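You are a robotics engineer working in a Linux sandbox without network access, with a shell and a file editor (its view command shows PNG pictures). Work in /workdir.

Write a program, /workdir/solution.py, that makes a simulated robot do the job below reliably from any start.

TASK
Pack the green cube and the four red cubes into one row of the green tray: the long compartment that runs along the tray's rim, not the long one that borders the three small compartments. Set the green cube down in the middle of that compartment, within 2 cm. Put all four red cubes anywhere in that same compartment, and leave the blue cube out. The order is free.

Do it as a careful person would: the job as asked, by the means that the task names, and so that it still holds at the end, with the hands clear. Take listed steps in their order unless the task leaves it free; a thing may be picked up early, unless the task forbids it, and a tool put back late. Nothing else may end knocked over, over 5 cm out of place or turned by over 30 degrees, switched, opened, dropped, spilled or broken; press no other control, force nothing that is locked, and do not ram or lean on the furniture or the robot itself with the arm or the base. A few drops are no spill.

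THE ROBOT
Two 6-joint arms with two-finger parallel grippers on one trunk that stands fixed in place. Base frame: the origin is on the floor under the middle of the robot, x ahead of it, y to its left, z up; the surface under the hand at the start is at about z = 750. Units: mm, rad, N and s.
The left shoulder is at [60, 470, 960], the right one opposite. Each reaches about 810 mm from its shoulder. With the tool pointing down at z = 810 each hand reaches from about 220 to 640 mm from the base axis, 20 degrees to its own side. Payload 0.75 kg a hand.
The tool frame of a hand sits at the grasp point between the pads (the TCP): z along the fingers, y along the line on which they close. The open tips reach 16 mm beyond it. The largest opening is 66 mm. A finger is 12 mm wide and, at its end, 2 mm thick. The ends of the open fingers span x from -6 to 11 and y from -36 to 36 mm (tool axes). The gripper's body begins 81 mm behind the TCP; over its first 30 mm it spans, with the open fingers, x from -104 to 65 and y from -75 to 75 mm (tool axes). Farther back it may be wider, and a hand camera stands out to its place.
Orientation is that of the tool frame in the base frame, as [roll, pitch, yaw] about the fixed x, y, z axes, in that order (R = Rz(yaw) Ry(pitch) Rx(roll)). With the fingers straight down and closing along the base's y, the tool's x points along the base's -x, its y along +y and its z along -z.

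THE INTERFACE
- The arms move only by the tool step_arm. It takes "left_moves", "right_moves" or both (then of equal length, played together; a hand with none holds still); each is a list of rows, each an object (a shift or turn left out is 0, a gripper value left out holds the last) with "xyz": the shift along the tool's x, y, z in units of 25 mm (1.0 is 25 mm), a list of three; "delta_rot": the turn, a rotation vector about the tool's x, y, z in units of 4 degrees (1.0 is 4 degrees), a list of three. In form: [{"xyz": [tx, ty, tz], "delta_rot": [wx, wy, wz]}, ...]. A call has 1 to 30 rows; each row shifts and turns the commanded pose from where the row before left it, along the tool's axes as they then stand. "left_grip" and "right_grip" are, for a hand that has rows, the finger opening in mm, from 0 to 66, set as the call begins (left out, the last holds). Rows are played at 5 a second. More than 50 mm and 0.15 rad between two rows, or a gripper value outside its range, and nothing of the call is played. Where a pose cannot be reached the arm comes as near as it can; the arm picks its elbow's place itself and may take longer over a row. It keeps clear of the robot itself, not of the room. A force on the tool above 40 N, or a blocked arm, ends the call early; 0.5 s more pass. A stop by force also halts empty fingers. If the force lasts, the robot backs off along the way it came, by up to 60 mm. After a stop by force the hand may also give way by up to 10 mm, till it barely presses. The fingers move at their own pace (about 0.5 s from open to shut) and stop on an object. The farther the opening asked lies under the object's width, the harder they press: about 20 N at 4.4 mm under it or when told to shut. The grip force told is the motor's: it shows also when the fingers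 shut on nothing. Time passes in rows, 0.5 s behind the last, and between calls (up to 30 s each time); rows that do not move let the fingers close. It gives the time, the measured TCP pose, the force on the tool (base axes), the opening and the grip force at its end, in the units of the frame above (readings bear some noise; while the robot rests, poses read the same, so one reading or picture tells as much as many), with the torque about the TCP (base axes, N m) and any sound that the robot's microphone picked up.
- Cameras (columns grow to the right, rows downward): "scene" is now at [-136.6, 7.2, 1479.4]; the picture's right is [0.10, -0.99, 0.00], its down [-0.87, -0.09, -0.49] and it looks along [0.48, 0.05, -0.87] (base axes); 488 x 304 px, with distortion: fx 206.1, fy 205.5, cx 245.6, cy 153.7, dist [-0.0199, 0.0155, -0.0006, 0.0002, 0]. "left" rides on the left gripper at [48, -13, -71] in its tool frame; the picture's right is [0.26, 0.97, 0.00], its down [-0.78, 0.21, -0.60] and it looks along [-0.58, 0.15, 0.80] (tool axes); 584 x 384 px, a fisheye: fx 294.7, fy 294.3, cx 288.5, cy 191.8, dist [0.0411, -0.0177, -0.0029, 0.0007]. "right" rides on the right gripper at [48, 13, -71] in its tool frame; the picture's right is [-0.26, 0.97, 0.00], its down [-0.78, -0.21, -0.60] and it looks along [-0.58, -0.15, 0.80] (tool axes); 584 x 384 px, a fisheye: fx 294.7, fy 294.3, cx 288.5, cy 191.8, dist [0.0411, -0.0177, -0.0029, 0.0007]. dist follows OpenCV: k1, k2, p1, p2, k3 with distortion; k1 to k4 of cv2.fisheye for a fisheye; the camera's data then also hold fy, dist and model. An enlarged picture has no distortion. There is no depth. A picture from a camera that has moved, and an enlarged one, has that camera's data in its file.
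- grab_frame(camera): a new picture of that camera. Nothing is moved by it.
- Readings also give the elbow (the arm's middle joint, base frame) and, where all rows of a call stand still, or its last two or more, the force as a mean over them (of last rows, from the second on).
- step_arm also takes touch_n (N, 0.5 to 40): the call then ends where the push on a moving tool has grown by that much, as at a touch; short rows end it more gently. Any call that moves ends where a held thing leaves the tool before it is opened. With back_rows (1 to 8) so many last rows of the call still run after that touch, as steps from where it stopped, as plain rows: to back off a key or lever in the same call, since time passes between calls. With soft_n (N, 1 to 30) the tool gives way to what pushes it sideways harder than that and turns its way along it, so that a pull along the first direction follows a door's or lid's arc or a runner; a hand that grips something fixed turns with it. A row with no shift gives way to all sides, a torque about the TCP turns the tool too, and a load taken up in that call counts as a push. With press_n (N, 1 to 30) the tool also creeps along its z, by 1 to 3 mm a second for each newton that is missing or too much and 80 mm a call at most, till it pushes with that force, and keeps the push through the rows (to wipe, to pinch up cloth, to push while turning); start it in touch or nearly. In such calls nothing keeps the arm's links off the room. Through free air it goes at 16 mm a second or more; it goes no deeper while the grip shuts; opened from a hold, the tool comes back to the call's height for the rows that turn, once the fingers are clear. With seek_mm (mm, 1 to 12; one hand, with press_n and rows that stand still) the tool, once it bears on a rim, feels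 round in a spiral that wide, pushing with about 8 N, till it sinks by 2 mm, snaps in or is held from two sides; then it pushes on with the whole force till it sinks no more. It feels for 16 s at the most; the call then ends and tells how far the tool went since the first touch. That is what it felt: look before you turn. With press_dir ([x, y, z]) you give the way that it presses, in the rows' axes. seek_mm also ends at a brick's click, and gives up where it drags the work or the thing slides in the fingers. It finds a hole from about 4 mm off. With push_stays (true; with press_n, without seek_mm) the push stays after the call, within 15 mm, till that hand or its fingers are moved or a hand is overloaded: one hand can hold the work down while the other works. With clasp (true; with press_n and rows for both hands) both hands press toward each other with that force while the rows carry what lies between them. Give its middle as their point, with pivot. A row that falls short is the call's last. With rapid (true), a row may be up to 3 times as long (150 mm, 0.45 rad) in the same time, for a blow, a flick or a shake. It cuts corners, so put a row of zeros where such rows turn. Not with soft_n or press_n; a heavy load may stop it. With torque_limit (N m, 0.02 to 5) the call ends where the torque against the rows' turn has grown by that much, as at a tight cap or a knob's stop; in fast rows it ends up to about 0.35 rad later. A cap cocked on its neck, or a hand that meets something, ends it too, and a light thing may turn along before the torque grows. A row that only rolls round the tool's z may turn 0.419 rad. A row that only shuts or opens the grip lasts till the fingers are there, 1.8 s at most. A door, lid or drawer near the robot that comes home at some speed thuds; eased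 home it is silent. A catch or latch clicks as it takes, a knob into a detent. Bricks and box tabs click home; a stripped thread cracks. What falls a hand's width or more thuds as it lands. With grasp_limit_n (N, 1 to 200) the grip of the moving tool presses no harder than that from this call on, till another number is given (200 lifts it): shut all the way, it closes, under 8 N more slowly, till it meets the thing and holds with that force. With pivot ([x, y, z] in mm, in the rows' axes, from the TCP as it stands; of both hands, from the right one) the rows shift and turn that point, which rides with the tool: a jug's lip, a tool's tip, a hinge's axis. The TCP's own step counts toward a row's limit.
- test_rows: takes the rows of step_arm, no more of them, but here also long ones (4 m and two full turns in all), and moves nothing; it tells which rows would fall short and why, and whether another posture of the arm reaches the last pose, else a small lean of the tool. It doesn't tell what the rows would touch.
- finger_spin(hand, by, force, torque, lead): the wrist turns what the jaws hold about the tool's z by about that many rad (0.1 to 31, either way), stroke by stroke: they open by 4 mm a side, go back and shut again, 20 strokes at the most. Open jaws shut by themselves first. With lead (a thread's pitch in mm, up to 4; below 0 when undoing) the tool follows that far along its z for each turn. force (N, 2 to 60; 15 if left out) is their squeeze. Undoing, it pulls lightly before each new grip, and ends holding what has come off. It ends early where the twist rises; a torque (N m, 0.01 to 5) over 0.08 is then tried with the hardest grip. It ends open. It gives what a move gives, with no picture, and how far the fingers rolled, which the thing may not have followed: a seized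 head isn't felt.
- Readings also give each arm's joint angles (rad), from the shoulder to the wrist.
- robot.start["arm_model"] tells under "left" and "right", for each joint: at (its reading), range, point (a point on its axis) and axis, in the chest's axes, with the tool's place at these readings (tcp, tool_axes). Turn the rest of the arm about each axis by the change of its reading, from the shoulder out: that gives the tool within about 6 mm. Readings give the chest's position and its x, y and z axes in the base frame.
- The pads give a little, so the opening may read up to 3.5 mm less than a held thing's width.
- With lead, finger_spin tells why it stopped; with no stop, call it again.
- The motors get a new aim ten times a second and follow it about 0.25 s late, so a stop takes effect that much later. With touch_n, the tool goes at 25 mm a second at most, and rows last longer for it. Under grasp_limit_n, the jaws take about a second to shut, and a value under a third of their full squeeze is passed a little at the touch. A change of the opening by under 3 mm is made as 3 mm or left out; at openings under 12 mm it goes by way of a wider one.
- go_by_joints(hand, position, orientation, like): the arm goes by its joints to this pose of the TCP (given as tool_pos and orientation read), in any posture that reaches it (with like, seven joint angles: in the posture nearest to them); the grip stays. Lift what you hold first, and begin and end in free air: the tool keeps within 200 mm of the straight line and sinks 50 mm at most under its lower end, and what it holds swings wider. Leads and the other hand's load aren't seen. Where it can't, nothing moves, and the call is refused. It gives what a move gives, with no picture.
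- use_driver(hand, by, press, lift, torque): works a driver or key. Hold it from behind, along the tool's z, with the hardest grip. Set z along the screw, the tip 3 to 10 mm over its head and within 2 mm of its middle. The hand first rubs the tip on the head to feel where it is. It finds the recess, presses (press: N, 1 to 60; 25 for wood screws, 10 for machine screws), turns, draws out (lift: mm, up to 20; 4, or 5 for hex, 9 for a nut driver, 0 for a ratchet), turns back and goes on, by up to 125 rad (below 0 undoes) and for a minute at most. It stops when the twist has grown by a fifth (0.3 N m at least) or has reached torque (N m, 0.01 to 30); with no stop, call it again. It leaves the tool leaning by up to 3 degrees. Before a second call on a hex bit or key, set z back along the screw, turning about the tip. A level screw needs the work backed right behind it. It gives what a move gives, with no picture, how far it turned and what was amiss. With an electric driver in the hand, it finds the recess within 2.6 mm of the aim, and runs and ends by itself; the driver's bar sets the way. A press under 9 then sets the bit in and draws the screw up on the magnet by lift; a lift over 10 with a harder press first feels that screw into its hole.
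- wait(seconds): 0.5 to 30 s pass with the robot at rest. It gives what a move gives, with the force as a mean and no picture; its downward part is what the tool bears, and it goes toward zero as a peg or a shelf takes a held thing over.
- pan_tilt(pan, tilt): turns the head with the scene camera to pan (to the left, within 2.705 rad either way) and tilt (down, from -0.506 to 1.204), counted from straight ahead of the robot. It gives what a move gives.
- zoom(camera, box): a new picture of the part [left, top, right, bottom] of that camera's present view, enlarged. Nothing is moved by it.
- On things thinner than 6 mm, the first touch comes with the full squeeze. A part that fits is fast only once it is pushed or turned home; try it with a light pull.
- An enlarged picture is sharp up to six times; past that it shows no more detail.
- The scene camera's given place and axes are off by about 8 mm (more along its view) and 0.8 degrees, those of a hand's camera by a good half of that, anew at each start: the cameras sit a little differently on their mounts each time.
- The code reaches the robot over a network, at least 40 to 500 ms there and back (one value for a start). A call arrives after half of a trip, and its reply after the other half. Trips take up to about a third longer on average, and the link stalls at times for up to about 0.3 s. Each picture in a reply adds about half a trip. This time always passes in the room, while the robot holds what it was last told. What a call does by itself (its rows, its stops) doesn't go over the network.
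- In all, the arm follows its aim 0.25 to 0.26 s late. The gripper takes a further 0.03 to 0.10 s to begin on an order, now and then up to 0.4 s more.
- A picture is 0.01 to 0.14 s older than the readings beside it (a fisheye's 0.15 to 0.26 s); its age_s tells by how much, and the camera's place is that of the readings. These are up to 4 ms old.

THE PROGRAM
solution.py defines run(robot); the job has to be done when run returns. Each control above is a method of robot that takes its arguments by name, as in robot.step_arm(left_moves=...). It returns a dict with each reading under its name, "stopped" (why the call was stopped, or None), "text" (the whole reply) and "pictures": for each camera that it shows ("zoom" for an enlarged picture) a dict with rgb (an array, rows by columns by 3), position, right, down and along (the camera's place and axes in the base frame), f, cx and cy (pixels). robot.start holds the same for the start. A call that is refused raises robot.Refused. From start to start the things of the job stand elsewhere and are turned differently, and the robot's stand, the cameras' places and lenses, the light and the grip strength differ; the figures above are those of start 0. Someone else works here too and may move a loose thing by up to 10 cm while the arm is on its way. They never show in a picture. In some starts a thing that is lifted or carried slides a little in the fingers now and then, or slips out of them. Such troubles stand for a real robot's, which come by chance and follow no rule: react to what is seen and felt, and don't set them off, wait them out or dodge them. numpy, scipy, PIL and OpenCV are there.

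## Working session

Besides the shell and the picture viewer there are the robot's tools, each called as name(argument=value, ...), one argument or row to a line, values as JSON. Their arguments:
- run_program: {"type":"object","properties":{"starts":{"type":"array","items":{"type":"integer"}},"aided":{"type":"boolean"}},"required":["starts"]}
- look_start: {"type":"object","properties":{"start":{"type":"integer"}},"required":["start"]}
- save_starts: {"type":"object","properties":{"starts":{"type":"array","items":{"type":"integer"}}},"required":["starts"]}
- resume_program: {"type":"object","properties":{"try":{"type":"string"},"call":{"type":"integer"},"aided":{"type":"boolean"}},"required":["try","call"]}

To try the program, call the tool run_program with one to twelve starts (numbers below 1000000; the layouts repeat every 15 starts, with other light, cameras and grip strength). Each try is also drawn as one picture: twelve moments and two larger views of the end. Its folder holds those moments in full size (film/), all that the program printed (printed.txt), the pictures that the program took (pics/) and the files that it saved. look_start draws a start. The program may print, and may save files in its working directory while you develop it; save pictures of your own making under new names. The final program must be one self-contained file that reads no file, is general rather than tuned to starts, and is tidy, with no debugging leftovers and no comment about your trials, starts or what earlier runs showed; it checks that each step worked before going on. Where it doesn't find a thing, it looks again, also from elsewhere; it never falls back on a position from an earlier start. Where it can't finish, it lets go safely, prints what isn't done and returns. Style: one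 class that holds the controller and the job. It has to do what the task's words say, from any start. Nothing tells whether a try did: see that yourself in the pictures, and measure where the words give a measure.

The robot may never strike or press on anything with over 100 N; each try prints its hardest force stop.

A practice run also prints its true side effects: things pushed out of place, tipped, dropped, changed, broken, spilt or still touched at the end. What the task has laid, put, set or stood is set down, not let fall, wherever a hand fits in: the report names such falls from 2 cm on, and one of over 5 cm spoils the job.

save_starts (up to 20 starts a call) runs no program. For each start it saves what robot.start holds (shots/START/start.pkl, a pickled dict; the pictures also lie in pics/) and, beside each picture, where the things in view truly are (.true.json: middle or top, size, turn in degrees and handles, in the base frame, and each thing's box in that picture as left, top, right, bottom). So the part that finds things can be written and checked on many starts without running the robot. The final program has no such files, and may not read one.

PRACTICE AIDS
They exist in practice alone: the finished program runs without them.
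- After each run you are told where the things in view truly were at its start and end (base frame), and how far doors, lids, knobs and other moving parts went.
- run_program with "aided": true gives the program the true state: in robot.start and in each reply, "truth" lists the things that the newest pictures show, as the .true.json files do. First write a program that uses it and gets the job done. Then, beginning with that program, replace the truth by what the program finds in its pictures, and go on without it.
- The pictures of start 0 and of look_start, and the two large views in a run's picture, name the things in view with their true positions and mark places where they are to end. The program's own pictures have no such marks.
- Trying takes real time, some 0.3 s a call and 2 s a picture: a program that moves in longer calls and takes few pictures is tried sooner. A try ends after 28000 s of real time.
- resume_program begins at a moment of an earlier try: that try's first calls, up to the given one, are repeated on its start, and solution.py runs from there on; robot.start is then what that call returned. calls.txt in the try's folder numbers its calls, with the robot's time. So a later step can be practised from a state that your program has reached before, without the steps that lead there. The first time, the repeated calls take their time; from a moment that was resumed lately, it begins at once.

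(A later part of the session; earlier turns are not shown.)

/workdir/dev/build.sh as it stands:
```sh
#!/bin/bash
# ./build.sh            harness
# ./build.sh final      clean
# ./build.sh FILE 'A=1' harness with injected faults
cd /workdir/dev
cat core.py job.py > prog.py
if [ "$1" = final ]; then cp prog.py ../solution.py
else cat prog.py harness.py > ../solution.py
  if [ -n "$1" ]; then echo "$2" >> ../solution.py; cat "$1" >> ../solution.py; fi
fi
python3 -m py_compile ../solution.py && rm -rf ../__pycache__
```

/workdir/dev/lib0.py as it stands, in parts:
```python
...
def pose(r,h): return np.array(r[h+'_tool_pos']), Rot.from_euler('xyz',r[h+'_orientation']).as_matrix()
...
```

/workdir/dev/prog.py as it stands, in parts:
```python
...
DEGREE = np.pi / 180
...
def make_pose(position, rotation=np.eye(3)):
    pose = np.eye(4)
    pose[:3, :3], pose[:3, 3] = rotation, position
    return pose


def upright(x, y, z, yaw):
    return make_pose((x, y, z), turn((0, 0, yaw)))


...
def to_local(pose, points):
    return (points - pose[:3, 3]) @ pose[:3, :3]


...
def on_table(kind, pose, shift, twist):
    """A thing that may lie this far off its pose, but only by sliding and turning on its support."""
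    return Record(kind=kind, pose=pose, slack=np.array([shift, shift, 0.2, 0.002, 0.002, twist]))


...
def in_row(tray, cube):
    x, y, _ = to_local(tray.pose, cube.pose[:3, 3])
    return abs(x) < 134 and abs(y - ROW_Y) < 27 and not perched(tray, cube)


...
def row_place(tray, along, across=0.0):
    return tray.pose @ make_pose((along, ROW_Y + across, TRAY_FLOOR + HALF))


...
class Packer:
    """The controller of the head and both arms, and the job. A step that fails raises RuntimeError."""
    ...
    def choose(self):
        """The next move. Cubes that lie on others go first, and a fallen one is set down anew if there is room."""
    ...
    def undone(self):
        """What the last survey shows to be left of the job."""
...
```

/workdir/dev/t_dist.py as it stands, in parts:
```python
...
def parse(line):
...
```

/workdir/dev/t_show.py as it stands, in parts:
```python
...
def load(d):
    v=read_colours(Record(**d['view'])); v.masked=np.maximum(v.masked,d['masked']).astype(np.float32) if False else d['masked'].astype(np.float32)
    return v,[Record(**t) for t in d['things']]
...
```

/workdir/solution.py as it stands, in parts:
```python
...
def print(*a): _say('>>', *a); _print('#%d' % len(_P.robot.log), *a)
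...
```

run_program(
  starts=[0,5,8,10,12,13],
  aided=true,
)

```text
start 0: the program ran to its end; ended at 388 s after 338 calls; force stops 0; side effects: green cube was dropped, not set down; cube was let fall 7 cm into its place; picture: runs/027_start0/film.png
truly, at the start (base frame, mm): cube middle [285.0, 30.0, 765.0], turned 57.0 degrees; tray's long outer compartment top [421.0, 353.0, 754.0], turned 15.0 degrees; cube middle [426.0, 89.0, 765.0], turned -96.0 degrees; cube middle [424.0, 51.0, 765.0], turned -90.0 degrees; cube middle [424.0, 12.0, 765.0], turned -88.0 degrees; cube middle [426.0, -27.0, 765.0], turned -87.0 degrees; compartment tray middle [440.0, 279.0, 767.0], turned 15.0 degrees; cube middle [570.0, 40.0, 765.0], turned -90.0 degrees; barrel plug middle [650.0, -118.0, 755.0], turned 108.0 degrees; ferrite bead middle [704.0, -95.0, 756.0], turned 110.0 degrees
truly, at the end (base frame, mm): cube middle [420.0, 353.0, 769.0], turned 14.0 degrees; tray's long outer compartment top [421.0, 353.0, 754.0], turned 15.0 degrees; cube middle [521.0, 379.0, 769.0], turned -75.0 degrees; cube middle [473.0, 366.0, 769.0], turned -76.0 degrees; cube middle [370.0, 340.0, 769.0], turned 14.0 degrees; cube middle [322.0, 326.0, 769.0], turned 15.0 degrees; read key middle [508.0, 562.0, 776.0], slid to -0.0 (shut 0.0, open 2.0); colour reader middle [530.0, 580.0, 765.0], turned -90.0 degrees; compartment tray middle [440.0, 279.0, 767.0], turned 15.0 degrees; sorting board middle [460.0, 810.0, 758.0], turned -90.0 degrees
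truly, parts that move: read key slides from 0 (shut) to 2 (open) mm: -0 at the start, -0 to -0 on the way, -0 at the end; turntable key slides from 0 (shut) to 2 (open) mm: -0 at the start, -0 to -0 on the way, -0 at the end; turntable plate turns from 0 (shut) to 360 (open) degrees: 0 at the start, 0 to 0 on the way, 0 at the end
#36 Setback: the cube has left the fingers
#199 Setback: the cube has left the fingers
#338 Done: the green cube is in the middle of the row, with the four red ones beside it.

start 5: the program ran to its end; ended at 478 s after 413 calls; force stops 0; side effects: none; picture: runs/027_start5/film.png
truly, at the start (base frame, mm): cube middle [298.0, 9.0, 765.0], turned 29.0 degrees; tray's long outer compartment top [386.0, 378.0, 754.0], turned 92.0 degrees; cube middle [532.0, 69.0, 765.0], turned -96.0 degrees; cube middle [530.0, 31.0, 765.0], turned -90.0 degrees; cube middle [530.0, -8.0, 765.0], turned -88.0 degrees; cube middle [533.0, -47.0, 765.0], turned -87.0 degrees; compartment tray middle [463.0, 381.0, 767.0], turned 92.0 degrees; cube middle [677.0, 20.0, 765.0], turned -90.0 degrees; barrel plug middle [700.0, -68.0, 755.0], turned 108.0 degrees
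truly, at the end (base frame, mm): cube middle [385.0, 376.0, 769.0], turned 92.0 degrees; tray's long outer compartment top [386.0, 378.0, 754.0], turned 92.0 degrees; cube middle [383.0, 429.0, 769.0], turned 2.0 degrees; cube middle [386.0, 327.0, 769.0], turned -88.0 degrees; cube middle [383.0, 482.0, 769.0], turned 2.0 degrees; cube middle [391.0, 273.0, 769.0], turned -178.0 degrees; compartment tray middle [463.0, 381.0, 767.0], turned 92.0 degrees; read key middle [558.0, 612.0, 776.0], slid to -0.0 (shut 0.0, open 2.0); colour reader middle [580.0, 630.0, 765.0], turned -90.0 degrees
truly, parts that move: read key slides from 0 (shut) to 2 (open) mm: -0 at the start, -0 to -0 on the way, -0 at the end; turntable key slides from 0 (shut) to 2 (open) mm: -0 at the start, -0 to -0 on the way, -0 at the end
#79 Setback: the cube has left the fingers
#122 Setback: the cube has left the fingers
#413 Done: the green cube is in the middle of the row, with the four red ones beside it.

start 8: the program ran to its end; ended at 645 s after 410 calls; force stops 0; side effects: none; picture: runs/027_start8/film.png
truly, at the start (base frame, mm): cube middle [296.0, -87.0, 765.0], turned 52.0 degrees; tray's long outer compartment top [495.0, 317.0, 754.0], turned -46.0 degrees; cube middle [476.0, -41.0, 765.0], turned -96.0 degrees; cube middle [474.0, -79.0, 765.0], turned -90.0 degrees; cube middle [474.0, -119.0, 765.0], turned -88.0 degrees; cube middle [476.0, -157.0, 765.0], turned -87.0 degrees; cube middle [620.0, -91.0, 765.0], turned -90.0 degrees; compartment tray middle [440.0, 264.0, 767.0], turned -46.0 degrees; barrel plug middle [700.0, -68.0, 755.0], turned 108.0 degrees; ferrite bead middle [754.0, -45.0, 756.0], turned 110.0 degrees
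truly, at the end (base frame, mm): cube middle [497.0, 322.0, 769.0], turned -137.0 degrees; tray's long outer compartment top [495.0, 317.0, 754.0], turned -46.0 degrees; cube middle [569.0, 242.0, 769.0], turned -46.0 degrees; cube middle [457.0, 352.0, 769.0], turned 44.0 degrees; cube middle [531.0, 281.0, 769.0], turned -136.0 degrees; cube middle [422.0, 392.0, 769.0], turned -136.0 degrees; read key middle [558.0, 612.0, 776.0], slid to -0.0 (shut 0.0, open 2.0); colour reader middle [580.0, 630.0, 765.0], turned -90.0 degrees; compartment tray middle [440.0, 264.0, 767.0], turned -46.0 degrees; sorting board middle [510.0, 860.0, 758.0], turned -90.0 degrees
truly, parts that move: read key slides from 0 (shut) to 2 (open) mm: -0 at the start, -0 to -0 on the way, -0 at the end; turntable key slides from 0 (shut) to 2 (open) mm: -0 at the start, -0 to -0 on the way, -0 at the end
#114 Setback: the cube has left the fingers
#410 Done: the green cube is in the middle of the row, with the four red ones beside it.

start 10: the program ran to its end; ended at 594 s after 499 calls; force stops 0; side effects: cube was let fall 5 cm into its place; picture: runs/027_start10/film.png
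truly, at the start (base frame, mm): cube middle [295.0, -82.0, 765.0], turned -116.0 degrees; tray's long outer compartment top [456.0, 249.0, 754.0], turned 24.0 degrees; cube middle [515.0, -31.0, 765.0], turned -96.0 degrees; cube middle [513.0, -69.0, 765.0], turned -90.0 degrees; cube middle [513.0, -108.0, 765.0], turned -88.0 degrees; cube middle [516.0, -147.0, 765.0], turned -87.0 degrees; compartment tray middle [487.0, 179.0, 767.0], turned 24.0 degrees; cube middle [659.0, -80.0, 765.0], turned -90.0 degrees; barrel plug middle [700.0, -168.0, 755.0], turned 108.0 degrees
truly, at the end (base frame, mm): cube middle [455.0, 251.0, 769.0], turned -156.0 degrees; tray's long outer compartment top [455.0, 250.0, 754.0], turned 24.0 degrees; cube middle [360.0, 207.0, 769.0], turned -66.0 degrees; cube middle [408.0, 230.0, 769.0], turned -66.0 degrees; cube middle [501.0, 271.0, 769.0], turned -156.0 degrees; cube middle [548.0, 292.0, 769.0], turned 24.0 degrees; read key middle [558.0, 512.0, 776.0], slid to -0.0 (shut 0.0, open 2.0); colour reader middle [580.0, 530.0, 765.0], turned -90.0 degrees; sorting board middle [510.0, 760.0, 758.0], turned -90.0 degrees; compartment tray middle [486.0, 180.0, 767.0], turned 24.0 degrees
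truly, parts that move: read key slides from 0 (shut) to 2 (open) mm: -0 at the start, -0 to -0 on the way, -0 at the end; turntable key slides from 0 (shut) to 2 (open) mm: -0 at the start, -0 to -0 on the way, -0 at the end; turntable plate turns from 0 (shut) to 360 (open) degrees: 0 at the start, 0 to 0 on the way, 0 at the end
#37 Setback: the cube has left the fingers
#83 Setback: the cube has left the fingers
#202 Setback: the cube has left the fingers
#499 Done: the green cube is in the middle of the row, with the four red ones beside it.

start 12: the program ran to its end; ended at 543 s after 451 calls; force stops 0; side effects: none; picture: runs/027_start12/film.png
truly, at the start (base frame, mm): cube middle [330.0, -3.0, 765.0], turned -61.0 degrees; tray's long outer compartment top [319.0, 279.0, 754.0], turned 93.0 degrees; cube middle [463.0, 19.0, 765.0], turned -96.0 degrees; cube middle [461.0, -19.0, 765.0], turned -90.0 degrees; cube middle [461.0, -58.0, 765.0], turned -88.0 degrees; cube middle [464.0, -97.0, 765.0], turned -87.0 degrees; compartment tray middle [396.0, 283.0, 767.0], turned 93.0 degrees; cube middle [607.0, -30.0, 765.0], turned -90.0 degrees
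truly, at the end (base frame, mm): cube middle [316.0, 284.0, 769.0], turned -6.0 degrees; tray's long outer compartment top [318.0, 279.0, 754.0], turned 93.0 degrees; cube middle [325.0, 166.0, 769.0], turned -4.0 degrees; cube middle [320.0, 230.0, 769.0], turned -87.0 degrees; cube middle [313.0, 382.0, 769.0], turned -87.0 degrees; cube middle [312.0, 332.0, 769.0], turned 3.0 degrees; read key middle [508.0, 562.0, 776.0], slid to -0.0 (shut 0.0, open 2.0); colour reader middle [530.0, 580.0, 765.0], turned -90.0 degrees; compartment tray middle [395.0, 283.0, 767.0], turned 93.0 degrees; sorting board middle [460.0, 810.0, 758.0], turned -90.0 degrees
truly, parts that move: read key slides from 0 (shut) to 2 (open) mm: -0 at the start, -0 to -0 on the way, -0 at the end; turntable key slides from 0 (shut) to 2 (open) mm: -0 at the start, -0 to -0 on the way, -0 at the end
#153 Setback: the cube has left the fingers
#196 Setback: the cube has left the fingers
#273 Setback: the cube has left the fingers
#451 Done: the green cube is in the middle of the row, with the four red ones beside it.

start 13: the program ran to its end; ended at 567 s after 461 calls; force stops 0; side effects: green cube was dropped, not set down; cube was let fall 6 cm into its place; picture: runs/027_start13/film.png
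truly, at the start (base frame, mm): cube middle [320.0, -132.0, 765.0], turned 121.0 degrees; tray's long outer compartment top [537.0, 57.0, 754.0], turned -150.0 degrees; cube middle [476.0, -86.0, 765.0], turned -96.0 degrees; cube middle [474.0, -124.0, 765.0], turned -90.0 degrees; cube middle [474.0, -163.0, 765.0], turned -88.0 degrees; cube middle [476.0, -202.0, 765.0], turned -87.0 degrees; compartment tray middle [499.0, 124.0, 767.0], turned -150.0 degrees; cube middle [620.0, -135.0, 765.0], turned -90.0 degrees; barrel plug middle [700.0, -118.0, 755.0], turned 108.0 degrees
truly, at the end (base frame, mm): cube middle [541.0, 56.0, 769.0], turned 119.0 degrees; tray's long outer compartment top [536.0, 59.0, 754.0], turned -150.0 degrees; cube middle [585.0, 80.0, 769.0], turned 30.0 degrees; cube middle [627.0, 104.0, 769.0], turned 30.0 degrees; cube middle [493.0, 34.0, 769.0], turned -150.0 degrees; cube middle [445.0, 8.0, 769.0], turned -150.0 degrees; read key middle [558.0, 562.0, 776.0], slid to -0.0 (shut 0.0, open 2.0); colour reader middle [580.0, 580.0, 765.0], turned -90.0 degrees; sorting board middle [510.0, 810.0, 758.0], turned -90.0 degrees
truly, parts that move: read key slides from 0 (shut) to 2 (open) mm: -0 at the start, -0 to -0 on the way, -0 at the end; turntable key slides from 0 (shut) to 2 (open) mm: -0 at the start, -0 to -0 on the way, -0 at the end
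#35 Setback: the cube has left the fingers
#82 Setback: the cube has left the fingers
#461 Done: the green cube is in the middle of the row, with the four red ones beside it.
```

```bash
cd /workdir/runs && for s in 0 10 13 5 8 12; do echo "== $s"; grep ">>\|PICK\|PUT" 027_start$s/trace.txt | grep -A3 "FAULT\|FALLEN" | grep -v "^--" | cut -c1-130 | head -24; done
```

```text
== 0
>> FAULT drop [-7.4 64.1]
  PUT final left@[418.3 350.7] hd-75 lean0 bank0 d378 op38/0 w30 c0.0
>> Setback: the cube has left the fingers
>> FALLEN green [-0.5 63.6 19. ] 78 cost 3.8
  PICK green left@[420.9 338.6] hd92 lean0 bank-10 d351 op66.0/0 w35 c3.1
  PUT final left@[418.2 351.2] hd105 lean0 bank0 d378 op38/0 w30 c0.7
  PICK red left@[424.4  86.4] hd-95 lean12 bank0 d501 op66.0/0 w30 c0.3
>> FAULT drop [-111.7   74. ]
  PUT final left@[318.8 324.5] hd-75 lean12 bank0 d269 op38/0 w30 c1.2
>> Setback: the cube has left the fingers
>> FALLEN red [-112.8   76.7   18.9] 8 cost 8.9
  PICK red left@[308.9 323. ] hd23 lean0 bank0 d290 op38/0 w30 c8.2
  PUT final left@[368.8 338.4] hd105 lean0 bank0 d336 op38/0 w30 c0.7
  PICK red right@[425.  -30.4] hd92 lean24 bank0 d511 op66.0/0 w30 c0.5
== 10
>> FAULT drop [ 8.1 84.2]
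  PUT final left@[462.3 244.5] hd-66 lean24 bank0 d396 op38/0 w30 c2.0
>> Setback: the cube has left the fingers
>> FALLEN green [ 7.7 85.5 19. ] 78 cost 3.0
  PICK green left@[465.6 256.2] hd-78 lean0 bank0 d459 op66.0/0 w30 c1.6
>> FAULT drop [-1.1 90.2]
  PUT final left@[462.3 244.8] hd114 lean0 bank0 d461 op38/0 w30 c1.4
>> Setback: the cube has left the fingers
>> FALLEN green [-8.8 92.1 19. ] 81 cost 5.2
  PICK green left@[447.3 255.6] hd-75 lean0 bank0 d443 op66.0/0 w30 c3.1
  PUT final left@[461.8 245. ] hd24 lean0 bank0 d461 op34/0 w30 c2.1
  PICK red right@[ 524.2 -151.9] hd92 lean24 bank0 d522 op66.0/0 w30 c0.8
>> FAULT drop [-104.9   79.6]
  PUT final left@[367.1 203.6] hd-66 lean0 bank0 d407 op38/0 w30 c0.2
>> Setback: the cube has left the fingers
>> FALLEN red [-103.5   80.9   18.9] 74 cost 5.2
  PICK red left@[364.7 207.8] hd98 lean0 bank0 d402 op38/0 w30 c4.4
  PUT final left@[555.  288.1] hd-66 lean0 bank0 d528 op38/0 w30 c0.8
  PICK red right@[ 520.9 -112.9] hd91 lean24 bank0 d536 op66.0/0 w30 c1.9
== 13
>> FAULT drop [-2.4 72.1]
  PUT final left@[539.4  57.4] hd-60 lean35 bank0 d521 op38/0 w30 c1.7
>> Setback: the cube has left the fingers
>> FALLEN green [-6.2 61.3 19. ] 4 cost 14.8
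  PICK green left@[533.7  79. ] hd-56 lean24 bank10 d523 op66.0/0 w35 c7.1
>> FAULT drop [-1.7 87.6]
  PUT final left@[535.9  62.7] hd-60 lean24 bank0 d547 op38/0 w30 c7.7
>> Setback: the cube has left the fingers
>> FALLEN green [-11.9  86.1  19. ] 18 cost 15.7
  PICK red right@[ 477.  -199.8] hd93 lean0 bank0 d497 op66.0/0 w30 c0.0
  PUT relay right@[300. -40.] hd0 lean0 bank0 d493 op56/0 w30 c0.0
>> FALLEN green [-11.6  85.7  19. ] 18 cost 15.7
  PICK red left@[301.4 -44.4] hd-92 lean24 bank0 d493 op66.0/0 w30 c0.4
  PUT final left@[446.4  12.5] hd-60 lean24 bank0 d515 op34/0 w30 c2.1
>> FALLEN green [-11.6  85.6  19. ] 17 cost 15.8
  PICK red right@[ 474.  -159.2] hd91 lean12 bank0 d494 op66.0/0 w30 c0.1
  PUT relay right@[300. -40.] hd0 lean12 bank0 d473 op56/0 w30 c0.1
>> FALLEN green [-11.6  85.6  19. ] 18 cost 15.8
  PICK red left@[300.4 -42.7] hd-91 lean24 bank0 d491 op66.0/0 w30 c0.4
  PUT final left@[491.3  38.7] hd-60 lean24 bank0 d528 op38/0 w30 c4.1
>> FALLEN green [-11.5  85.6  19. ] 18 cost 22.0
  PICK red right@[ 473.8 -120.3] hd88 lean12 bank0 d514 op66.0/0 w30 c0.5
  PUT relay right@[260. -40.] hd135 lean12 bank0 d461 op56/0 w30 c0.3
>> FALLEN green [-11.5  85.6  19. ] 18 cost 22.0
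== 5
>> FAULT drop [-107.2   79.5]
  PUT final left@[380.9 286.7] hd3 lean12 bank0 d334 op38/0 w30 c0.1
>> Setback: the cube has left the fingers
>> FALLEN red [-98.2  83.9  18.9] 79 cost 4.3
  PICK red left@[373.2 291.9] hd-8 lean0 bank0 d361 op48/0 w30 c4.3
>> FAULT drop [97.  87.9]
  PUT final left@[368.2 493.1] hd4 lean0 bank0 d310 op38/0 w30 c0.0
>> Setback: the cube has left the fingers
>> FALLEN red [90.7 69.6 19. ] 7 cost 4.2
  PICK red left@[375.7 481. ] hd10 lean0 bank0 d316 op66.0/0 w30 c3.0
  PUT final left@[371.1 441. ] hd3 lean0 bank0 d313 op38/0 w30 c1.1
  PICK red left@[524.9  45.8] hd-89 lean35 bank10 d530 op66.0/0 w35 c5.6
== 8
>> FAULT drop [55.8 62.5]
  PUT final left@[522.  275.1] hd44 lean12 bank0 d486 op38/0 w30 c0.1
>> Setback: the cube has left the fingers
>> FALLEN red [56.7 65.8 19. ] 4 cost 2.2
  PICK red left@[517.5 264.1] hd-133 lean0 bank0 d502 op48/0 w30 c2.1
  PUT final left@[415.2 387.1] hd44 lean0 bank0 d365 op38/0 w30 c0.1
  PICK red right@[ 462.  -124.8] hd91 lean24 bank0 d480 op66.0/0 w30 c0.4
== 12
>> FAULT drop [116.5  70. ]
  PUT final left@[310.6 373.4] hd3 lean0 bank0 d269 op38/0 w30 c0.0
>> Setback: the cube has left the fingers
>> FALLEN red [75.  88.  18.9] 52 cost 12.2
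  PICK red left@[300.4 345.1] hd-35 lean0 bank-10 d279 op43/0 w35 c12.1
>> FAULT drop [-65.8  86. ]
  PUT final left@[318.  219.7] hd3 lean0 bank0 d360 op38/0 w30 c0.1
>> Setback: the cube has left the fingers
>> FALLEN red [-37.7  66.3  19. ] 26 cost 15.5
  PICK red right@[454.5 -67.8] hd93 lean24 bank0 d509 op66.0/0 w30 c0.4
  PUT relay right@[300.  40.] hd90 lean24 bank0 d488 op56/0 w30 c0.5
>> FALLEN red [-37.2  66.6  19. ] 24 cost 13.5
  PICK red left@[325.5 234.2] hd-153 lean0 bank-10 d390 op43/7 w35 c12.5
>> FAULT drop [-65.1  71.2]
  PUT final left@[316.3 219.9] hd-177 lean0 bank0 d359 op38/0 w30 c1.0
>> Setback: the cube has left the fingers
>> FALLEN red [-69.8  67.2  19. ] 11 cost 13.9
  PICK red left@[327.  201.8] hd14 lean0 bank-10 d349 op43/7 w35 c12.5
  PUT final left@[311.3 321.9] hd-87 lean0 bank0 d292 op34/0 w30 c1.3
  PICK red left@[298.7  39.9] hd-90 lean0 bank0 d492 op66.0/0 w30 c0.0
```

```bash
cd /workdir/dev && cp core_v6.py core.py && cp job_v6.py job.py && ./build.sh final && cd .. && python3 - <<'EOF'
import ast,re,collections
src=open('solution.py').read(); t=ast.parse(src)
names=[]
for n in t.body:
    if isinstance(n,ast.Assign):
        for x in ast.walk(n.targets[0]):
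            if isinstance(x,ast.Name): names.append(x.id)
    elif isinstance(n,(ast.FunctionDef,ast.ClassDef)):
        names.append(n.name)
        if isinstance(n,ast.ClassDef): names+= [m.name for m in n.body if isinstance(m,ast.FunctionDef)]
for n in names:
    if len(re.findall(r'\b%s\b'%n,src))<2: print('unused',n)
print(len(src.splitlines()), max(map(len,src.splitlines())))
print([l for l in src.splitlines() if re.search(r'\b(open\(|pickle|truth|start \d|trial|debug|sleep)',l)])
print([l.strip() for l in src.splitlines() if 'print(' in l])
EOF
python3 -m pyflakes solution.py 2>&1 | head; sed -n 300,335p dev/core.py
```

```text
unused __init__
1216 120
[]
['print(f"Setback: {setback}")', 'print("Not done: " + "; ".join(undone))', 'print("Done: the green cube is in the middle of the row, with the four red ones beside it.")']
python3.13: No module named pyflakes
    for quarter in range(4):
        rotation = turn((0, 0, quarter * np.pi / 2))
        a, b = (width, length) if quarter % 2 else (length, width)
        for y in np.linspace(radius - b, b - radius, 28):
            points.append(rotation @ (a, y, height))
            outward.append(rotation[:, 0])
        for angle in np.pi / 8 * np.arange(1, 4):
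            normal = np.array([np.cos(angle), np.sin(angle), 0])
            points.append(rotation @ (np.array([a - radius, b - radius, height]) + radius * normal))
            outward.append(rotation @ normal)
    return np.array(points), np.array(outward)


TRAY_RIM, TRAY_OUTWARD = tray_loop(150, 120, 16.5, 34)
TRAY_FOOT, _ = tray_loop(141, 111, 12, 1)
TRAY_ALONG = np.cross((0, 0, 1), TRAY_OUTWARD)


def tray_edges(eye):
    wall_seen = ((eye - TRAY_RIM) * np.cross(TRAY_ALONG, TRAY_RIM - TRAY_FOOT)).sum(1) > 0
    rows = [(foot, along, outward - (0, 0, 1), CONTOUR) if seen else (rim, along, outward + (0, 0, 1), CONTOUR)
            for rim, foot, along, outward, seen in zip(TRAY_RIM, TRAY_FOOT, TRAY_ALONG, TRAY_OUTWARD, wall_seen)]
    ridges = [((x, y, 32), (1, 0, 0)) for y in (42.5, -35) for x in range(-130, 131, 10)]
    ridges += [((x, y, 32), (0, 1, 0)) for x in (-47, 47) for y in range(-102, -44, 6)]
    return rows + [(point, along, (0, 0, 1), RIDGE) for point, along in ridges
                   if eye[2] - 32 > 0.35 * np.linalg.norm(eye - point)]


def finger_edges(_eye):
    """The contour of the open fingers near their tips."""
    rows = []
    for side in (-1, 1):
        inner = side * (OPEN / 2 - 0.1)
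        for start, along, steps, outward in (
                ((-5, inner, FINGER_TIP), (1, 0, 0), np.linspace(2, 8, 6), (0, 0, 1)),
                ((-5, inner, FINGER_TIP), (-0.361, side * 0.102, -1), np.linspace(2, 36, 14), (-1, -side, 0)),
```

```bash
cd /workdir/dev && cat > t_room.py <<'EOF'
from prog import *
import pickle,time
np.set_printoptions(suppress=True,precision=0)
P=Packer(Record(Refused=KeyError,start=pickle.load(open('../shots/0/start.pkl','rb'))))
P.table=Record(pose=make_pose((0,0,1480),[[0,-1,0],[-1,0,0],[0,0,-1]]),model=None,focal=np.full(2,700.),centre=np.array([620.,800.]),bare=np.ones((630,1070),bool))
for tp in ((440,279,15),(487,146,85),(499,124,-150)):
  for row in ([-77,77],[-77,51,103],[-80,75,-122],[-70,70,118]):
    P.tray=on_table('tray',upright(tp[0],tp[1],750,tp[2]*DEGREE),1,1)
    P.cubes=[on_table('green',row_place(P.tray,0),2,.1)]+[on_table('red',row_place(P.tray,a),2,.1) for a in row]
    P.cubes+=[on_table('red',upright(430,-120-40*k,765,0),2,.1) for k in range(4-len(row))]
    steps=[]
    for _ in range(10):
        m=P.choose()
        if m.cost==np.inf: break
        steps.append('%s->%s c%.0f'%(to_local(P.tray.pose,m.cube.pose[:3,3])[0].round() if in_row(P.tray,m.cube) else 'out',to_local(P.tray.pose,m.release.place[:3,3])[0].round() if m.final else 'relay',m.cost))
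        m.cube.pose=m.release.place
    print(tp,row,steps,P.undone())
EOF
time python3 t_room.py
```

```text
(440, 279, 15) [-77, 77] ['-77.0->-103.0 c0', '77.0->103.0 c0', 'out->relay c7', 'out->51.0 c0', 'out->relay c7', 'out->-51.0 c0'] []
(440, 279, 15) [-77, 51, 103] ['-77.0->-103.0 c0', 'out->relay c7', 'out->-51.0 c0'] []
(440, 279, 15) [-80, 75, -122] ['75.0->103.0 c0', '-80.0->51.0 c6', 'out->relay c7', 'out->-51.0 c0'] []
(440, 279, 15) [-70, 70, 118] ['-70.0->-103.0 c0', '70.0->51.0 c4', 'out->relay c7', 'out->-51.0 c0'] []
(487, 146, 85) [-77, 77] ['77.0->103.0 c0', '-77.0->-103.0 c0', 'out->relay c7', 'out->51.0 c0', 'out->relay c7', 'out->-51.0 c0'] []
(487, 146, 85) [-77, 51, 103] ['-77.0->-103.0 c0', 'out->relay c7', 'out->-51.0 c0'] []
(487, 146, 85) [-80, 75, -122] ['75.0->103.0 c0', 'out->relay c7', 'out->51.0 c0'] []
(487, 146, 85) [-70, 70, 118] ['-70.0->-103.0 c0', '70.0->51.0 c4', 'out->relay c7', 'out->-51.0 c0'] []
(499, 124, -150) [-77, 77] ['77.0->103.0 c3', 'out->relay c9', 'out->51.0 c3', '-77.0->-54.0 c14', 'out->relay c18', 'out->-103.0 c12'] []
(499, 124, -150) [-77, 51, 103] ['-77.0->-54.0 c14', 'out->relay c18', 'out->-103.0 c12'] []
(499, 124, -150) [-80, 75, -122] ['75.0->103.0 c3', 'out->relay c9', 'out->51.0 c3'] []
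(499, 124, -150) [-70, 70, 118] ['70.0->51.0 c10', '-70.0->-54.0 c14', 'out->relay c18', 'out->-103.0 c12'] []
real	1m6.471s
user	1m6.393s
sys	0m0.060s
```

run_program(
  starts=[20010,21031,22052,23073,24094,25115,26136,27157,28178,29199,30220,31241],
)

```text
start 20010: the program ran to its end; ended at 304 s after 245 calls; force stops 0; side effects: none; picture: runs/028_start20010/film.png
truly, at the start (base frame, mm): cube middle [285.0, 30.0, 765.0], turned 57.0 degrees; tray's long outer compartment top [421.0, 353.0, 754.0], turned 15.0 degrees; cube middle [426.0, 89.0, 765.0], turned -96.0 degrees; cube middle [424.0, 51.0, 765.0], turned -90.0 degrees; cube middle [424.0, 12.0, 765.0], turned -88.0 degrees; cube middle [426.0, -27.0, 765.0], turned -87.0 degrees; compartment tray middle [440.0, 279.0, 767.0], turned 15.0 degrees; read key middle [508.0, 562.0, 776.0], slid to -0.0 (shut 0.0, open 2.0); colour reader middle [530.0, 580.0, 765.0], turned -90.0 degrees; cube middle [570.0, 40.0, 765.0], turned -90.0 degrees; barrel plug middle [650.0, -118.0, 755.0], turned 108.0 degrees; mug middle [790.0, 470.0, 797.0], turned -70.0 degrees; ferrite bead middle [704.0, -95.0, 756.0], turned 110.0 degrees
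truly, at the end (base frame, mm): cube middle [421.0, 353.0, 769.0], turned 15.0 degrees; tray's long outer compartment top [420.0, 353.0, 754.0], turned 15.0 degrees; cube middle [519.0, 379.0, 769.0], turned -76.0 degrees; cube middle [369.0, 342.0, 769.0], turned -75.0 degrees; cube middle [469.0, 368.0, 769.0], turned -76.0 degrees; cube middle [321.0, 328.0, 769.0], turned -75.0 degrees; read key middle [508.0, 562.0, 776.0], slid to -0.0 (shut 0.0, open 2.0); colour reader middle [530.0, 580.0, 765.0], turned -90.0 degrees; compartment tray middle [440.0, 279.0, 767.0], turned 15.0 degrees; sorting board middle [460.0, 810.0, 758.0], turned -90.0 degrees
truly, parts that move: read key slides from 0 (shut) to 2 (open) mm: -0 at the start, -0 to -0 on the way, -0 at the end; turntable key slides from 0 (shut) to 2 (open) mm: -0 at the start, -0 to -0 on the way, -0 at the end; turntable plate turns from 0 (shut) to 360 (open) degrees: 0 at the start, 0 to 0 on the way, 0 at the end
Done: the green cube is in the middle of the row, with the four red ones beside it.

start 21031: the program ran to its end; ended at 499 s after 323 calls; force stops 0; side effects: none; picture: runs/028_start21031/film.png
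truly, at the start (base frame, mm): cube middle [320.0, -79.0, 765.0], turned 162.0 degrees; tray's long outer compartment top [447.0, 270.0, 754.0], turned 27.0 degrees; cube middle [386.0, -31.0, 765.0], turned -96.0 degrees; cube middle [385.0, -69.0, 765.0], turned -90.0 degrees; cube middle [384.0, -108.0, 765.0], turned -88.0 degrees; cube middle [387.0, -147.0, 765.0], turned -87.0 degrees; compartment tray middle [482.0, 202.0, 767.0], turned 27.0 degrees; cube middle [531.0, -80.0, 765.0], turned -90.0 degrees
truly, at the end (base frame, mm): cube middle [447.0, 270.0, 769.0], turned -154.0 degrees; tray's long outer compartment top [447.0, 270.0, 754.0], turned 27.0 degrees; cube middle [535.0, 316.0, 769.0], turned -63.0 degrees; cube middle [357.0, 223.0, 769.0], turned -63.0 degrees; cube middle [492.0, 292.0, 769.0], turned -63.0 degrees; cube middle [402.0, 247.0, 769.0], turned -63.0 degrees; read key middle [558.0, 512.0, 776.0], slid to -0.0 (shut 0.0, open 2.0); colour reader middle [580.0, 530.0, 765.0], turned -90.0 degrees; sorting board middle [510.0, 760.0, 758.0], turned -90.0 degrees; compartment tray middle [482.0, 202.0, 767.0], turned 27.0 degrees
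truly, parts that move: read key slides from 0 (shut) to 2 (open) mm: -0 at the start, -0 to -0 on the way, -0 at the end; turntable key slides from 0 (shut) to 2 (open) mm: -0 at the start, -0 to -0 on the way, -0 at the end; turntable plate turns from 0 (shut) to 360 (open) degrees: 0 at the start, 0 to 0 on the way, 0 at the end
Done: the green cube is in the middle of the row, with the four red ones beside it.

start 22052: the program ran to its end; ended at 480 s after 375 calls; force stops 0; side effects: none; picture: runs/028_start22052/film.png
truly, at the start (base frame, mm): cube middle [260.0, -216.0, 765.0], turned -71.0 degrees; tray's long outer compartment top [381.0, 128.0, 754.0], turned 89.0 degrees; cube middle [476.0, -161.0, 765.0], turned -96.0 degrees; cube middle [474.0, -199.0, 765.0], turned -90.0 degrees; cube middle [474.0, -239.0, 765.0], turned -88.0 degrees; cube middle [476.0, -277.0, 765.0], turned -87.0 degrees; compartment tray middle [458.0, 126.0, 767.0], turned 89.0 degrees; cube middle [620.0, -211.0, 765.0], turned -90.0 degrees
truly, at the end (base frame, mm): cube middle [377.0, 125.0, 769.0], turned -2.0 degrees; tray's long outer compartment top [381.0, 128.0, 754.0], turned 89.0 degrees; cube middle [379.0, 25.0, 769.0], turned 177.0 degrees; cube middle [379.0, 78.0, 769.0], turned 89.0 degrees; cube middle [384.0, 230.0, 769.0], turned 89.0 degrees; cube middle [382.0, 178.0, 769.0], turned -1.0 degrees; read key middle [558.0, 562.0, 776.0], slid to -0.0 (shut 0.0, open 2.0); colour reader middle [580.0, 580.0, 765.0], turned -90.0 degrees; sorting board middle [510.0, 810.0, 758.0], turned -90.0 degrees
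truly, parts that move: read key slides from 0 (shut) to 2 (open) mm: -0 at the start, -0 to -0 on the way, -0 at the end
Done: the green cube is in the middle of the row, with the four red ones beside it.

start 23073: the program ran to its end; ended at 285 s after 222 calls; force stops 0; side effects: none; picture: runs/028_start23073/film.png
truly, at the start (base frame, mm): cube middle [239.0, 62.0, 765.0], turned 110.0 degrees; tray's long outer compartment top [515.0, 413.0, 754.0], turned -12.0 degrees; cube middle [476.0, 107.0, 765.0], turned -96.0 degrees; cube middle [474.0, 68.0, 765.0], turned -90.0 degrees; cube middle [474.0, 29.0, 765.0], turned -88.0 degrees; cube middle [476.0, -10.0, 765.0], turned -87.0 degrees; compartment tray middle [498.0, 338.0, 767.0], turned -12.0 degrees; read key middle [558.0, 562.0, 776.0], slid to -0.0 (shut 0.0, open 2.0); cube middle [620.0, 57.0, 765.0], turned -90.0 degrees
truly, at the end (base frame, mm): cube middle [513.0, 412.0, 769.0], turned -13.0 degrees; tray's long outer compartment top [515.0, 413.0, 754.0], turned -13.0 degrees; cube middle [562.0, 403.0, 769.0], turned 77.0 degrees; cube middle [462.0, 424.0, 769.0], turned -102.0 degrees; cube middle [410.0, 431.0, 769.0], turned 78.0 degrees; cube middle [615.0, 391.0, 769.0], turned 79.0 degrees; read key middle [558.0, 562.0, 776.0], slid to -0.0 (shut 0.0, open 2.0); compartment tray middle [498.0, 338.0, 767.0], turned -13.0 degrees; colour reader middle [580.0, 580.0, 765.0], turned -90.0 degrees; sorting board middle [510.0, 810.0, 758.0], turned -90.0 degrees
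truly, parts that move: read key slides from 0 (shut) to 2 (open) mm: -0 at the start, -0 to -0 on the way, -0 at the end; turntable key slides from 0 (shut) to 2 (open) mm: -0 at the start, -0 to -0 on the way, -0 at the end; turntable plate turns from 0 (shut) to 360 (open) degrees: 0 at the start, 0 to 0 on the way, 0 at the end
Done: the green cube is in the middle of the row, with the four red ones beside it.

start 24094: the program ran to its end; ended at 262 s after 210 calls; force stops 0; side effects: none; picture: runs/028_start24094/film.png
truly, at the start (base frame, mm): cube middle [295.0, 68.0, 765.0], turned 160.0 degrees; tray's long outer compartment top [592.0, 383.0, 754.0], turned -70.0 degrees; cube middle [526.0, 111.0, 765.0], turned -96.0 degrees; cube middle [524.0, 72.0, 765.0], turned -90.0 degrees; cube middle [524.0, 33.0, 765.0], turned -88.0 degrees; cube middle [526.0, -6.0, 765.0], turned -87.0 degrees; compartment tray middle [520.0, 357.0, 767.0], turned -70.0 degrees; cube middle [670.0, 61.0, 765.0], turned -90.0 degrees; colour reader middle [630.0, 630.0, 765.0], turned -90.0 degrees
truly, at the end (base frame, mm): cube middle [590.0, 384.0, 769.0], turned -70.0 degrees; tray's long outer compartment top [592.0, 383.0, 754.0], turned -70.0 degrees; cube middle [616.0, 337.0, 769.0], turned 21.0 degrees; cube middle [581.0, 435.0, 769.0], turned 19.0 degrees; cube middle [632.0, 289.0, 769.0], turned 21.0 degrees; cube middle [564.0, 484.0, 769.0], turned 20.0 degrees; compartment tray middle [520.0, 357.0, 767.0], turned -70.0 degrees; read key middle [608.0, 612.0, 776.0], slid to -0.0 (shut 0.0, open 2.0); colour reader middle [630.0, 630.0, 765.0], turned -90.0 degrees
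truly, parts that move: read key slides from 0 (shut) to 2 (open) mm: -0 at the start, -0 to -0 on the way, -0 at the end; turntable key slides from 0 (shut) to 2 (open) mm: -0 at the start, -0 to -0 on the way, -0 at the end; turntable plate turns from 0 (shut) to 360 (open) degrees: 0 at the start, 0 to 0 on the way, 0 at the end
Done: the green cube is in the middle of the row, with the four red ones beside it.

start 25115: the program ran to its end; ended at 428 s after 324 calls; force stops 0; side effects: none; picture: runs/028_start25115/film.png
truly, at the start (base frame, mm): cube middle [298.0, 9.0, 765.0], turned 29.0 degrees; tray's long outer compartment top [386.0, 378.0, 754.0], turned 92.0 degrees; cube middle [532.0, 69.0, 765.0], turned -96.0 degrees; cube middle [530.0, 31.0, 765.0], turned -90.0 degrees; cube middle [530.0, -8.0, 765.0], turned -88.0 degrees; cube middle [533.0, -47.0, 765.0], turned -87.0 degrees; compartment tray middle [463.0, 381.0, 767.0], turned 92.0 degrees; cube middle [677.0, 20.0, 765.0], turned -90.0 degrees; barrel plug middle [700.0, -68.0, 755.0], turned 108.0 degrees
truly, at the end (base frame, mm): cube middle [386.0, 378.0, 769.0], turned 2.0 degrees; tray's long outer compartment top [386.0, 378.0, 754.0], turned 92.0 degrees; cube middle [391.0, 275.0, 769.0], turned 1.0 degrees; cube middle [388.0, 327.0, 769.0], turned 2.0 degrees; cube middle [384.0, 429.0, 769.0], turned 92.0 degrees; cube middle [385.0, 483.0, 769.0], turned 2.0 degrees; compartment tray middle [463.0, 381.0, 767.0], turned 92.0 degrees; read key middle [558.0, 612.0, 776.0], slid to -0.0 (shut 0.0, open 2.0); colour reader middle [580.0, 630.0, 765.0], turned -90.0 degrees
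truly, parts that move: read key slides from 0 (shut) to 2 (open) mm: -0 at the start, -0 to -0 on the way, -0 at the end; turntable key slides from 0 (shut) to 2 (open) mm: -0 at the start, -0 to -0 on the way, -0 at the end
Done: the green cube is in the middle of the row, with the four red ones beside it.

start 26136: the program ran to its end; ended at 288 s after 211 calls; force stops 0; side effects: none; picture: runs/028_start26136/film.png
truly, at the start (base frame, mm): cube middle [256.0, 37.0, 765.0], turned 147.0 degrees; tray's long outer compartment top [525.0, -41.0, 754.0], turned 135.0 degrees; cube middle [470.0, -133.0, 765.0], turned -141.0 degrees; cube middle [441.0, -158.0, 765.0], turned -135.0 degrees; cube middle [414.0, -186.0, 765.0], turned -132.0 degrees; cube middle [388.0, -215.0, 765.0], turned -132.0 degrees; compartment tray middle [579.0, 14.0, 767.0], turned 135.0 degrees; cube middle [537.0, -269.0, 765.0], turned -135.0 degrees; barrel plug middle [412.0, -508.0, 755.0], turned 63.0 degrees
truly, at the end (base frame, mm): cube middle [528.0, -42.0, 769.0], turned 45.0 degrees; tray's long outer compartment top [525.0, -41.0, 754.0], turned 135.0 degrees; cube middle [492.0, -3.0, 769.0], turned -135.0 degrees; cube middle [453.0, 33.0, 769.0], turned -136.0 degrees; cube middle [564.0, -78.0, 769.0], turned -135.0 degrees; cube middle [598.0, -114.0, 769.0], turned 135.0 degrees; barrel plug middle [412.0, -508.0, 755.0], turned 63.0 degrees; ferrite bead middle [467.0, -529.0, 756.0], turned 65.0 degrees; bauble middle [656.0, -589.0, 1032.0], turned -105.0 degrees; cube middle [537.0, -269.0, 765.0], turned -135.0 degrees; pine cone ornament middle [699.0, -571.0, 878.0], turned -114.0 degrees
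truly, parts that move: read key slides from 0 (shut) to 2 (open) mm: -0 at the start, -0 to -0 on the way, -0 at the end; turntable plate turns from 0 (shut) to 360 (open) degrees: 0 at the start, 0 to 0 on the way, 0 at the end
Done: the green cube is in the middle of the row, with the four red ones beside it.

start 27157: the program ran to its end; ended at 399 s after 250 calls; force stops 0; side effects: none; picture: runs/028_start27157/film.png
truly, at the start (base frame, mm): cube middle [294.0, -41.0, 765.0], turned 48.0 degrees; tray's long outer compartment top [410.0, 122.0, 754.0], turned 170.0 degrees; cube middle [479.0, 19.0, 765.0], turned -96.0 degrees; cube middle [477.0, -19.0, 765.0], turned -90.0 degrees; cube middle [477.0, -58.0, 765.0], turned -88.0 degrees; cube middle [480.0, -97.0, 765.0], turned -87.0 degrees; compartment tray middle [424.0, 198.0, 767.0], turned 170.0 degrees; cube middle [623.0, -30.0, 765.0], turned -90.0 degrees; barrel plug middle [650.0, -118.0, 755.0], turned 108.0 degrees; ferrite bead middle [704.0, -95.0, 756.0], turned 110.0 degrees
truly, at the end (base frame, mm): cube middle [412.0, 123.0, 769.0], turned -11.0 degrees; tray's long outer compartment top [410.0, 122.0, 754.0], turned 170.0 degrees; cube middle [460.0, 108.0, 769.0], turned -102.0 degrees; cube middle [510.0, 99.0, 769.0], turned 171.0 degrees; cube middle [360.0, 130.0, 769.0], turned -101.0 degrees; cube middle [311.0, 144.0, 769.0], turned -100.0 degrees; read key middle [508.0, 562.0, 776.0], slid to -0.0 (shut 0.0, open 2.0); colour reader middle [530.0, 580.0, 765.0], turned -90.0 degrees; compartment tray middle [424.0, 198.0, 767.0], turned 170.0 degrees; sorting board middle [460.0, 810.0, 758.0], turned -90.0 degrees
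truly, parts that move: read key slides from 0 (shut) to 2 (open) mm: -0 at the start, -0 to -0 on the way, -0 at the end
Done: the green cube is in the middle of the row, with the four red ones beside it.

start 28178: the program ran to its end; ended at 441 s after 374 calls; force stops 0; side effects: none; picture: runs/028_start28178/film.png
truly, at the start (base frame, mm): cube middle [296.0, -87.0, 765.0], turned 52.0 degrees; tray's long outer compartment top [495.0, 318.0, 754.0], turned -46.0 degrees; cube middle [476.0, -41.0, 765.0], turned -96.0 degrees; cube middle [474.0, -79.0, 765.0], turned -90.0 degrees; cube middle [474.0, -119.0, 765.0], turned -88.0 degrees; cube middle [476.0, -157.0, 765.0], turned -87.0 degrees; compartment tray middle [440.0, 264.0, 767.0], turned -46.0 degrees; cube middle [620.0, -91.0, 765.0], turned -90.0 degrees; barrel plug middle [700.0, -68.0, 755.0], turned 108.0 degrees
truly, at the end (base frame, mm): cube middle [494.0, 318.0, 769.0], turned 134.0 degrees; tray's long outer compartment top [495.0, 317.0, 754.0], turned -46.0 degrees; cube middle [565.0, 243.0, 769.0], turned -46.0 degrees; cube middle [459.0, 354.0, 769.0], turned 44.0 degrees; cube middle [533.0, 280.0, 769.0], turned 44.0 degrees; cube middle [423.0, 392.0, 769.0], turned 44.0 degrees; read key middle [558.0, 612.0, 776.0], slid to -0.0 (shut 0.0, open 2.0); compartment tray middle [440.0, 264.0, 767.0], turned -46.0 degrees; colour reader middle [580.0, 630.0, 765.0], turned -90.0 degrees
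truly, parts that move: read key slides from 0 (shut) to 2 (open) mm: -0 at the start, -0 to -0 on the way, -0 at the end; turntable key slides from 0 (shut) to 2 (open) mm: -0 at the start, -0 to -0 on the way, -0 at the end
Done: the green cube is in the middle of the row, with the four red ones beside it.

start 29199: the program ran to its end; ended at 528 s after 404 calls; force stops 0; side effects: none; picture: runs/028_start29199/film.png
truly, at the start (base frame, mm): cube middle [274.0, -130.0, 765.0], turned 74.0 degrees; tray's long outer compartment top [411.0, 153.0, 754.0], turned 85.0 degrees; cube middle [426.0, -110.0, 765.0], turned -96.0 degrees; cube middle [424.0, -148.0, 765.0], turned -90.0 degrees; cube middle [424.0, -187.0, 765.0], turned -88.0 degrees; cube middle [426.0, -226.0, 765.0], turned -87.0 degrees; compartment tray middle [487.0, 146.0, 767.0], turned 85.0 degrees; cube middle [570.0, -159.0, 765.0], turned -90.0 degrees
truly, at the end (base frame, mm): cube middle [411.0, 154.0, 769.0], turned 85.0 degrees; tray's long outer compartment top [411.0, 153.0, 754.0], turned 85.0 degrees; cube middle [401.0, 50.0, 769.0], turned 85.0 degrees; cube middle [421.0, 255.0, 769.0], turned -95.0 degrees; cube middle [415.0, 203.0, 769.0], turned -95.0 degrees; cube middle [407.0, 103.0, 769.0], turned 85.0 degrees; read key middle [508.0, 562.0, 776.0], slid to -0.0 (shut 0.0, open 2.0); colour reader middle [530.0, 580.0, 765.0], turned -90.0 degrees; sorting board middle [460.0, 810.0, 758.0], turned -90.0 degrees
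truly, parts that move: read key slides from 0 (shut) to 2 (open) mm: -0 at the start, -0 to -0 on the way, -0 at the end; turntable key slides from 0 (shut) to 2 (open) mm: -0 at the start, -0 to -0 on the way, -0 at the end
Done: the green cube is in the middle of the row, with the four red ones beside it.

start 30220: the program ran to its end; ended at 464 s after 369 calls; force stops 0; side effects: none; picture: runs/028_start30220/film.png
truly, at the start (base frame, mm): cube middle [295.0, -82.0, 765.0], turned -116.0 degrees; tray's long outer compartment top [456.0, 249.0, 754.0], turned 24.0 degrees; cube middle [515.0, -31.0, 765.0], turned -96.0 degrees; cube middle [513.0, -69.0, 765.0], turned -90.0 degrees; cube middle [513.0, -108.0, 765.0], turned -88.0 degrees; cube middle [516.0, -147.0, 765.0], turned -87.0 degrees; compartment tray middle [487.0, 179.0, 767.0], turned 24.0 degrees
truly, at the end (base frame, mm): cube middle [456.0, 247.0, 769.0], turned -155.0 degrees; tray's long outer compartment top [456.0, 249.0, 754.0], turned 24.0 degrees; cube middle [549.0, 291.0, 769.0], turned 24.0 degrees; cube middle [409.0, 228.0, 769.0], turned -156.0 degrees; cube middle [505.0, 268.0, 769.0], turned -156.0 degrees; cube middle [361.0, 206.0, 769.0], turned -156.0 degrees; read key middle [558.0, 512.0, 776.0], slid to -0.0 (shut 0.0, open 2.0); colour reader middle [580.0, 530.0, 765.0], turned -90.0 degrees; sorting board middle [510.0, 760.0, 758.0], turned -90.0 degrees; compartment tray middle [487.0, 179.0, 767.0], turned 24.0 degrees
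truly, parts that move: read key slides from 0 (shut) to 2 (open) mm: -0 at the start, -0 to -0 on the way, -0 at the end; turntable key slides from 0 (shut) to 2 (open) mm: -0 at the start, -0 to -0 on the way, -0 at the end; turntable plate turns from 0 (shut) to 360 (open) degrees: 0 at the start, 0 to 0 on the way, 0 at the end
Done: the green cube is in the middle of the row, with the four red ones beside it.

start 31241: the program ran to its end; ended at 337 s after 251 calls; force stops 0; side effects: none; picture: runs/028_start31241/film.png
truly, at the start (base frame, mm): cube middle [230.0, 19.0, 765.0], turned 154.0 degrees; tray's long outer compartment top [532.0, 272.0, 754.0], turned -84.0 degrees; cube middle [476.0, 72.0, 765.0], turned -96.0 degrees; cube middle [474.0, 34.0, 765.0], turned -90.0 degrees; cube middle [474.0, -6.0, 765.0], turned -88.0 degrees; cube middle [476.0, -44.0, 765.0], turned -87.0 degrees; compartment tray middle [456.0, 264.0, 767.0], turned -84.0 degrees; cube middle [620.0, 22.0, 765.0], turned -90.0 degrees; read key middle [558.0, 512.0, 776.0], slid to -0.0 (shut 0.0, open 2.0)
truly, at the end (base frame, mm): cube middle [532.0, 271.0, 769.0], turned -84.0 degrees; tray's long outer compartment top [532.0, 272.0, 754.0], turned -84.0 degrees; cube middle [547.0, 218.0, 769.0], turned 5.0 degrees; cube middle [544.0, 169.0, 769.0], turned 6.0 degrees; cube middle [531.0, 323.0, 769.0], turned 6.0 degrees; cube middle [519.0, 374.0, 769.0], turned 6.0 degrees; read key middle [558.0, 512.0, 776.0], slid to -0.0 (shut 0.0, open 2.0); colour reader middle [580.0, 530.0, 765.0], turned -90.0 degrees; compartment tray middle [456.0, 264.0, 767.0], turned -84.0 degrees; sorting board middle [510.0, 760.0, 758.0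], turned -90.0 degrees
truly, parts that move: read key slides from 0 (shut) to 2 (open) mm: -0 at the start, -0 to -0 on the way, -0 at the end; turntable key slides from 0 (shut) to 2 (open) mm: -0 at the start, -0 to -0 on the way, -0 at the end; turntable plate turns from 0 (shut) to 360 (open) degrees: 0 at the start, 0 to 0 on the way, 0 at the end
Done: the green cube is in the middle of the row, with the four red ones beside it.
```

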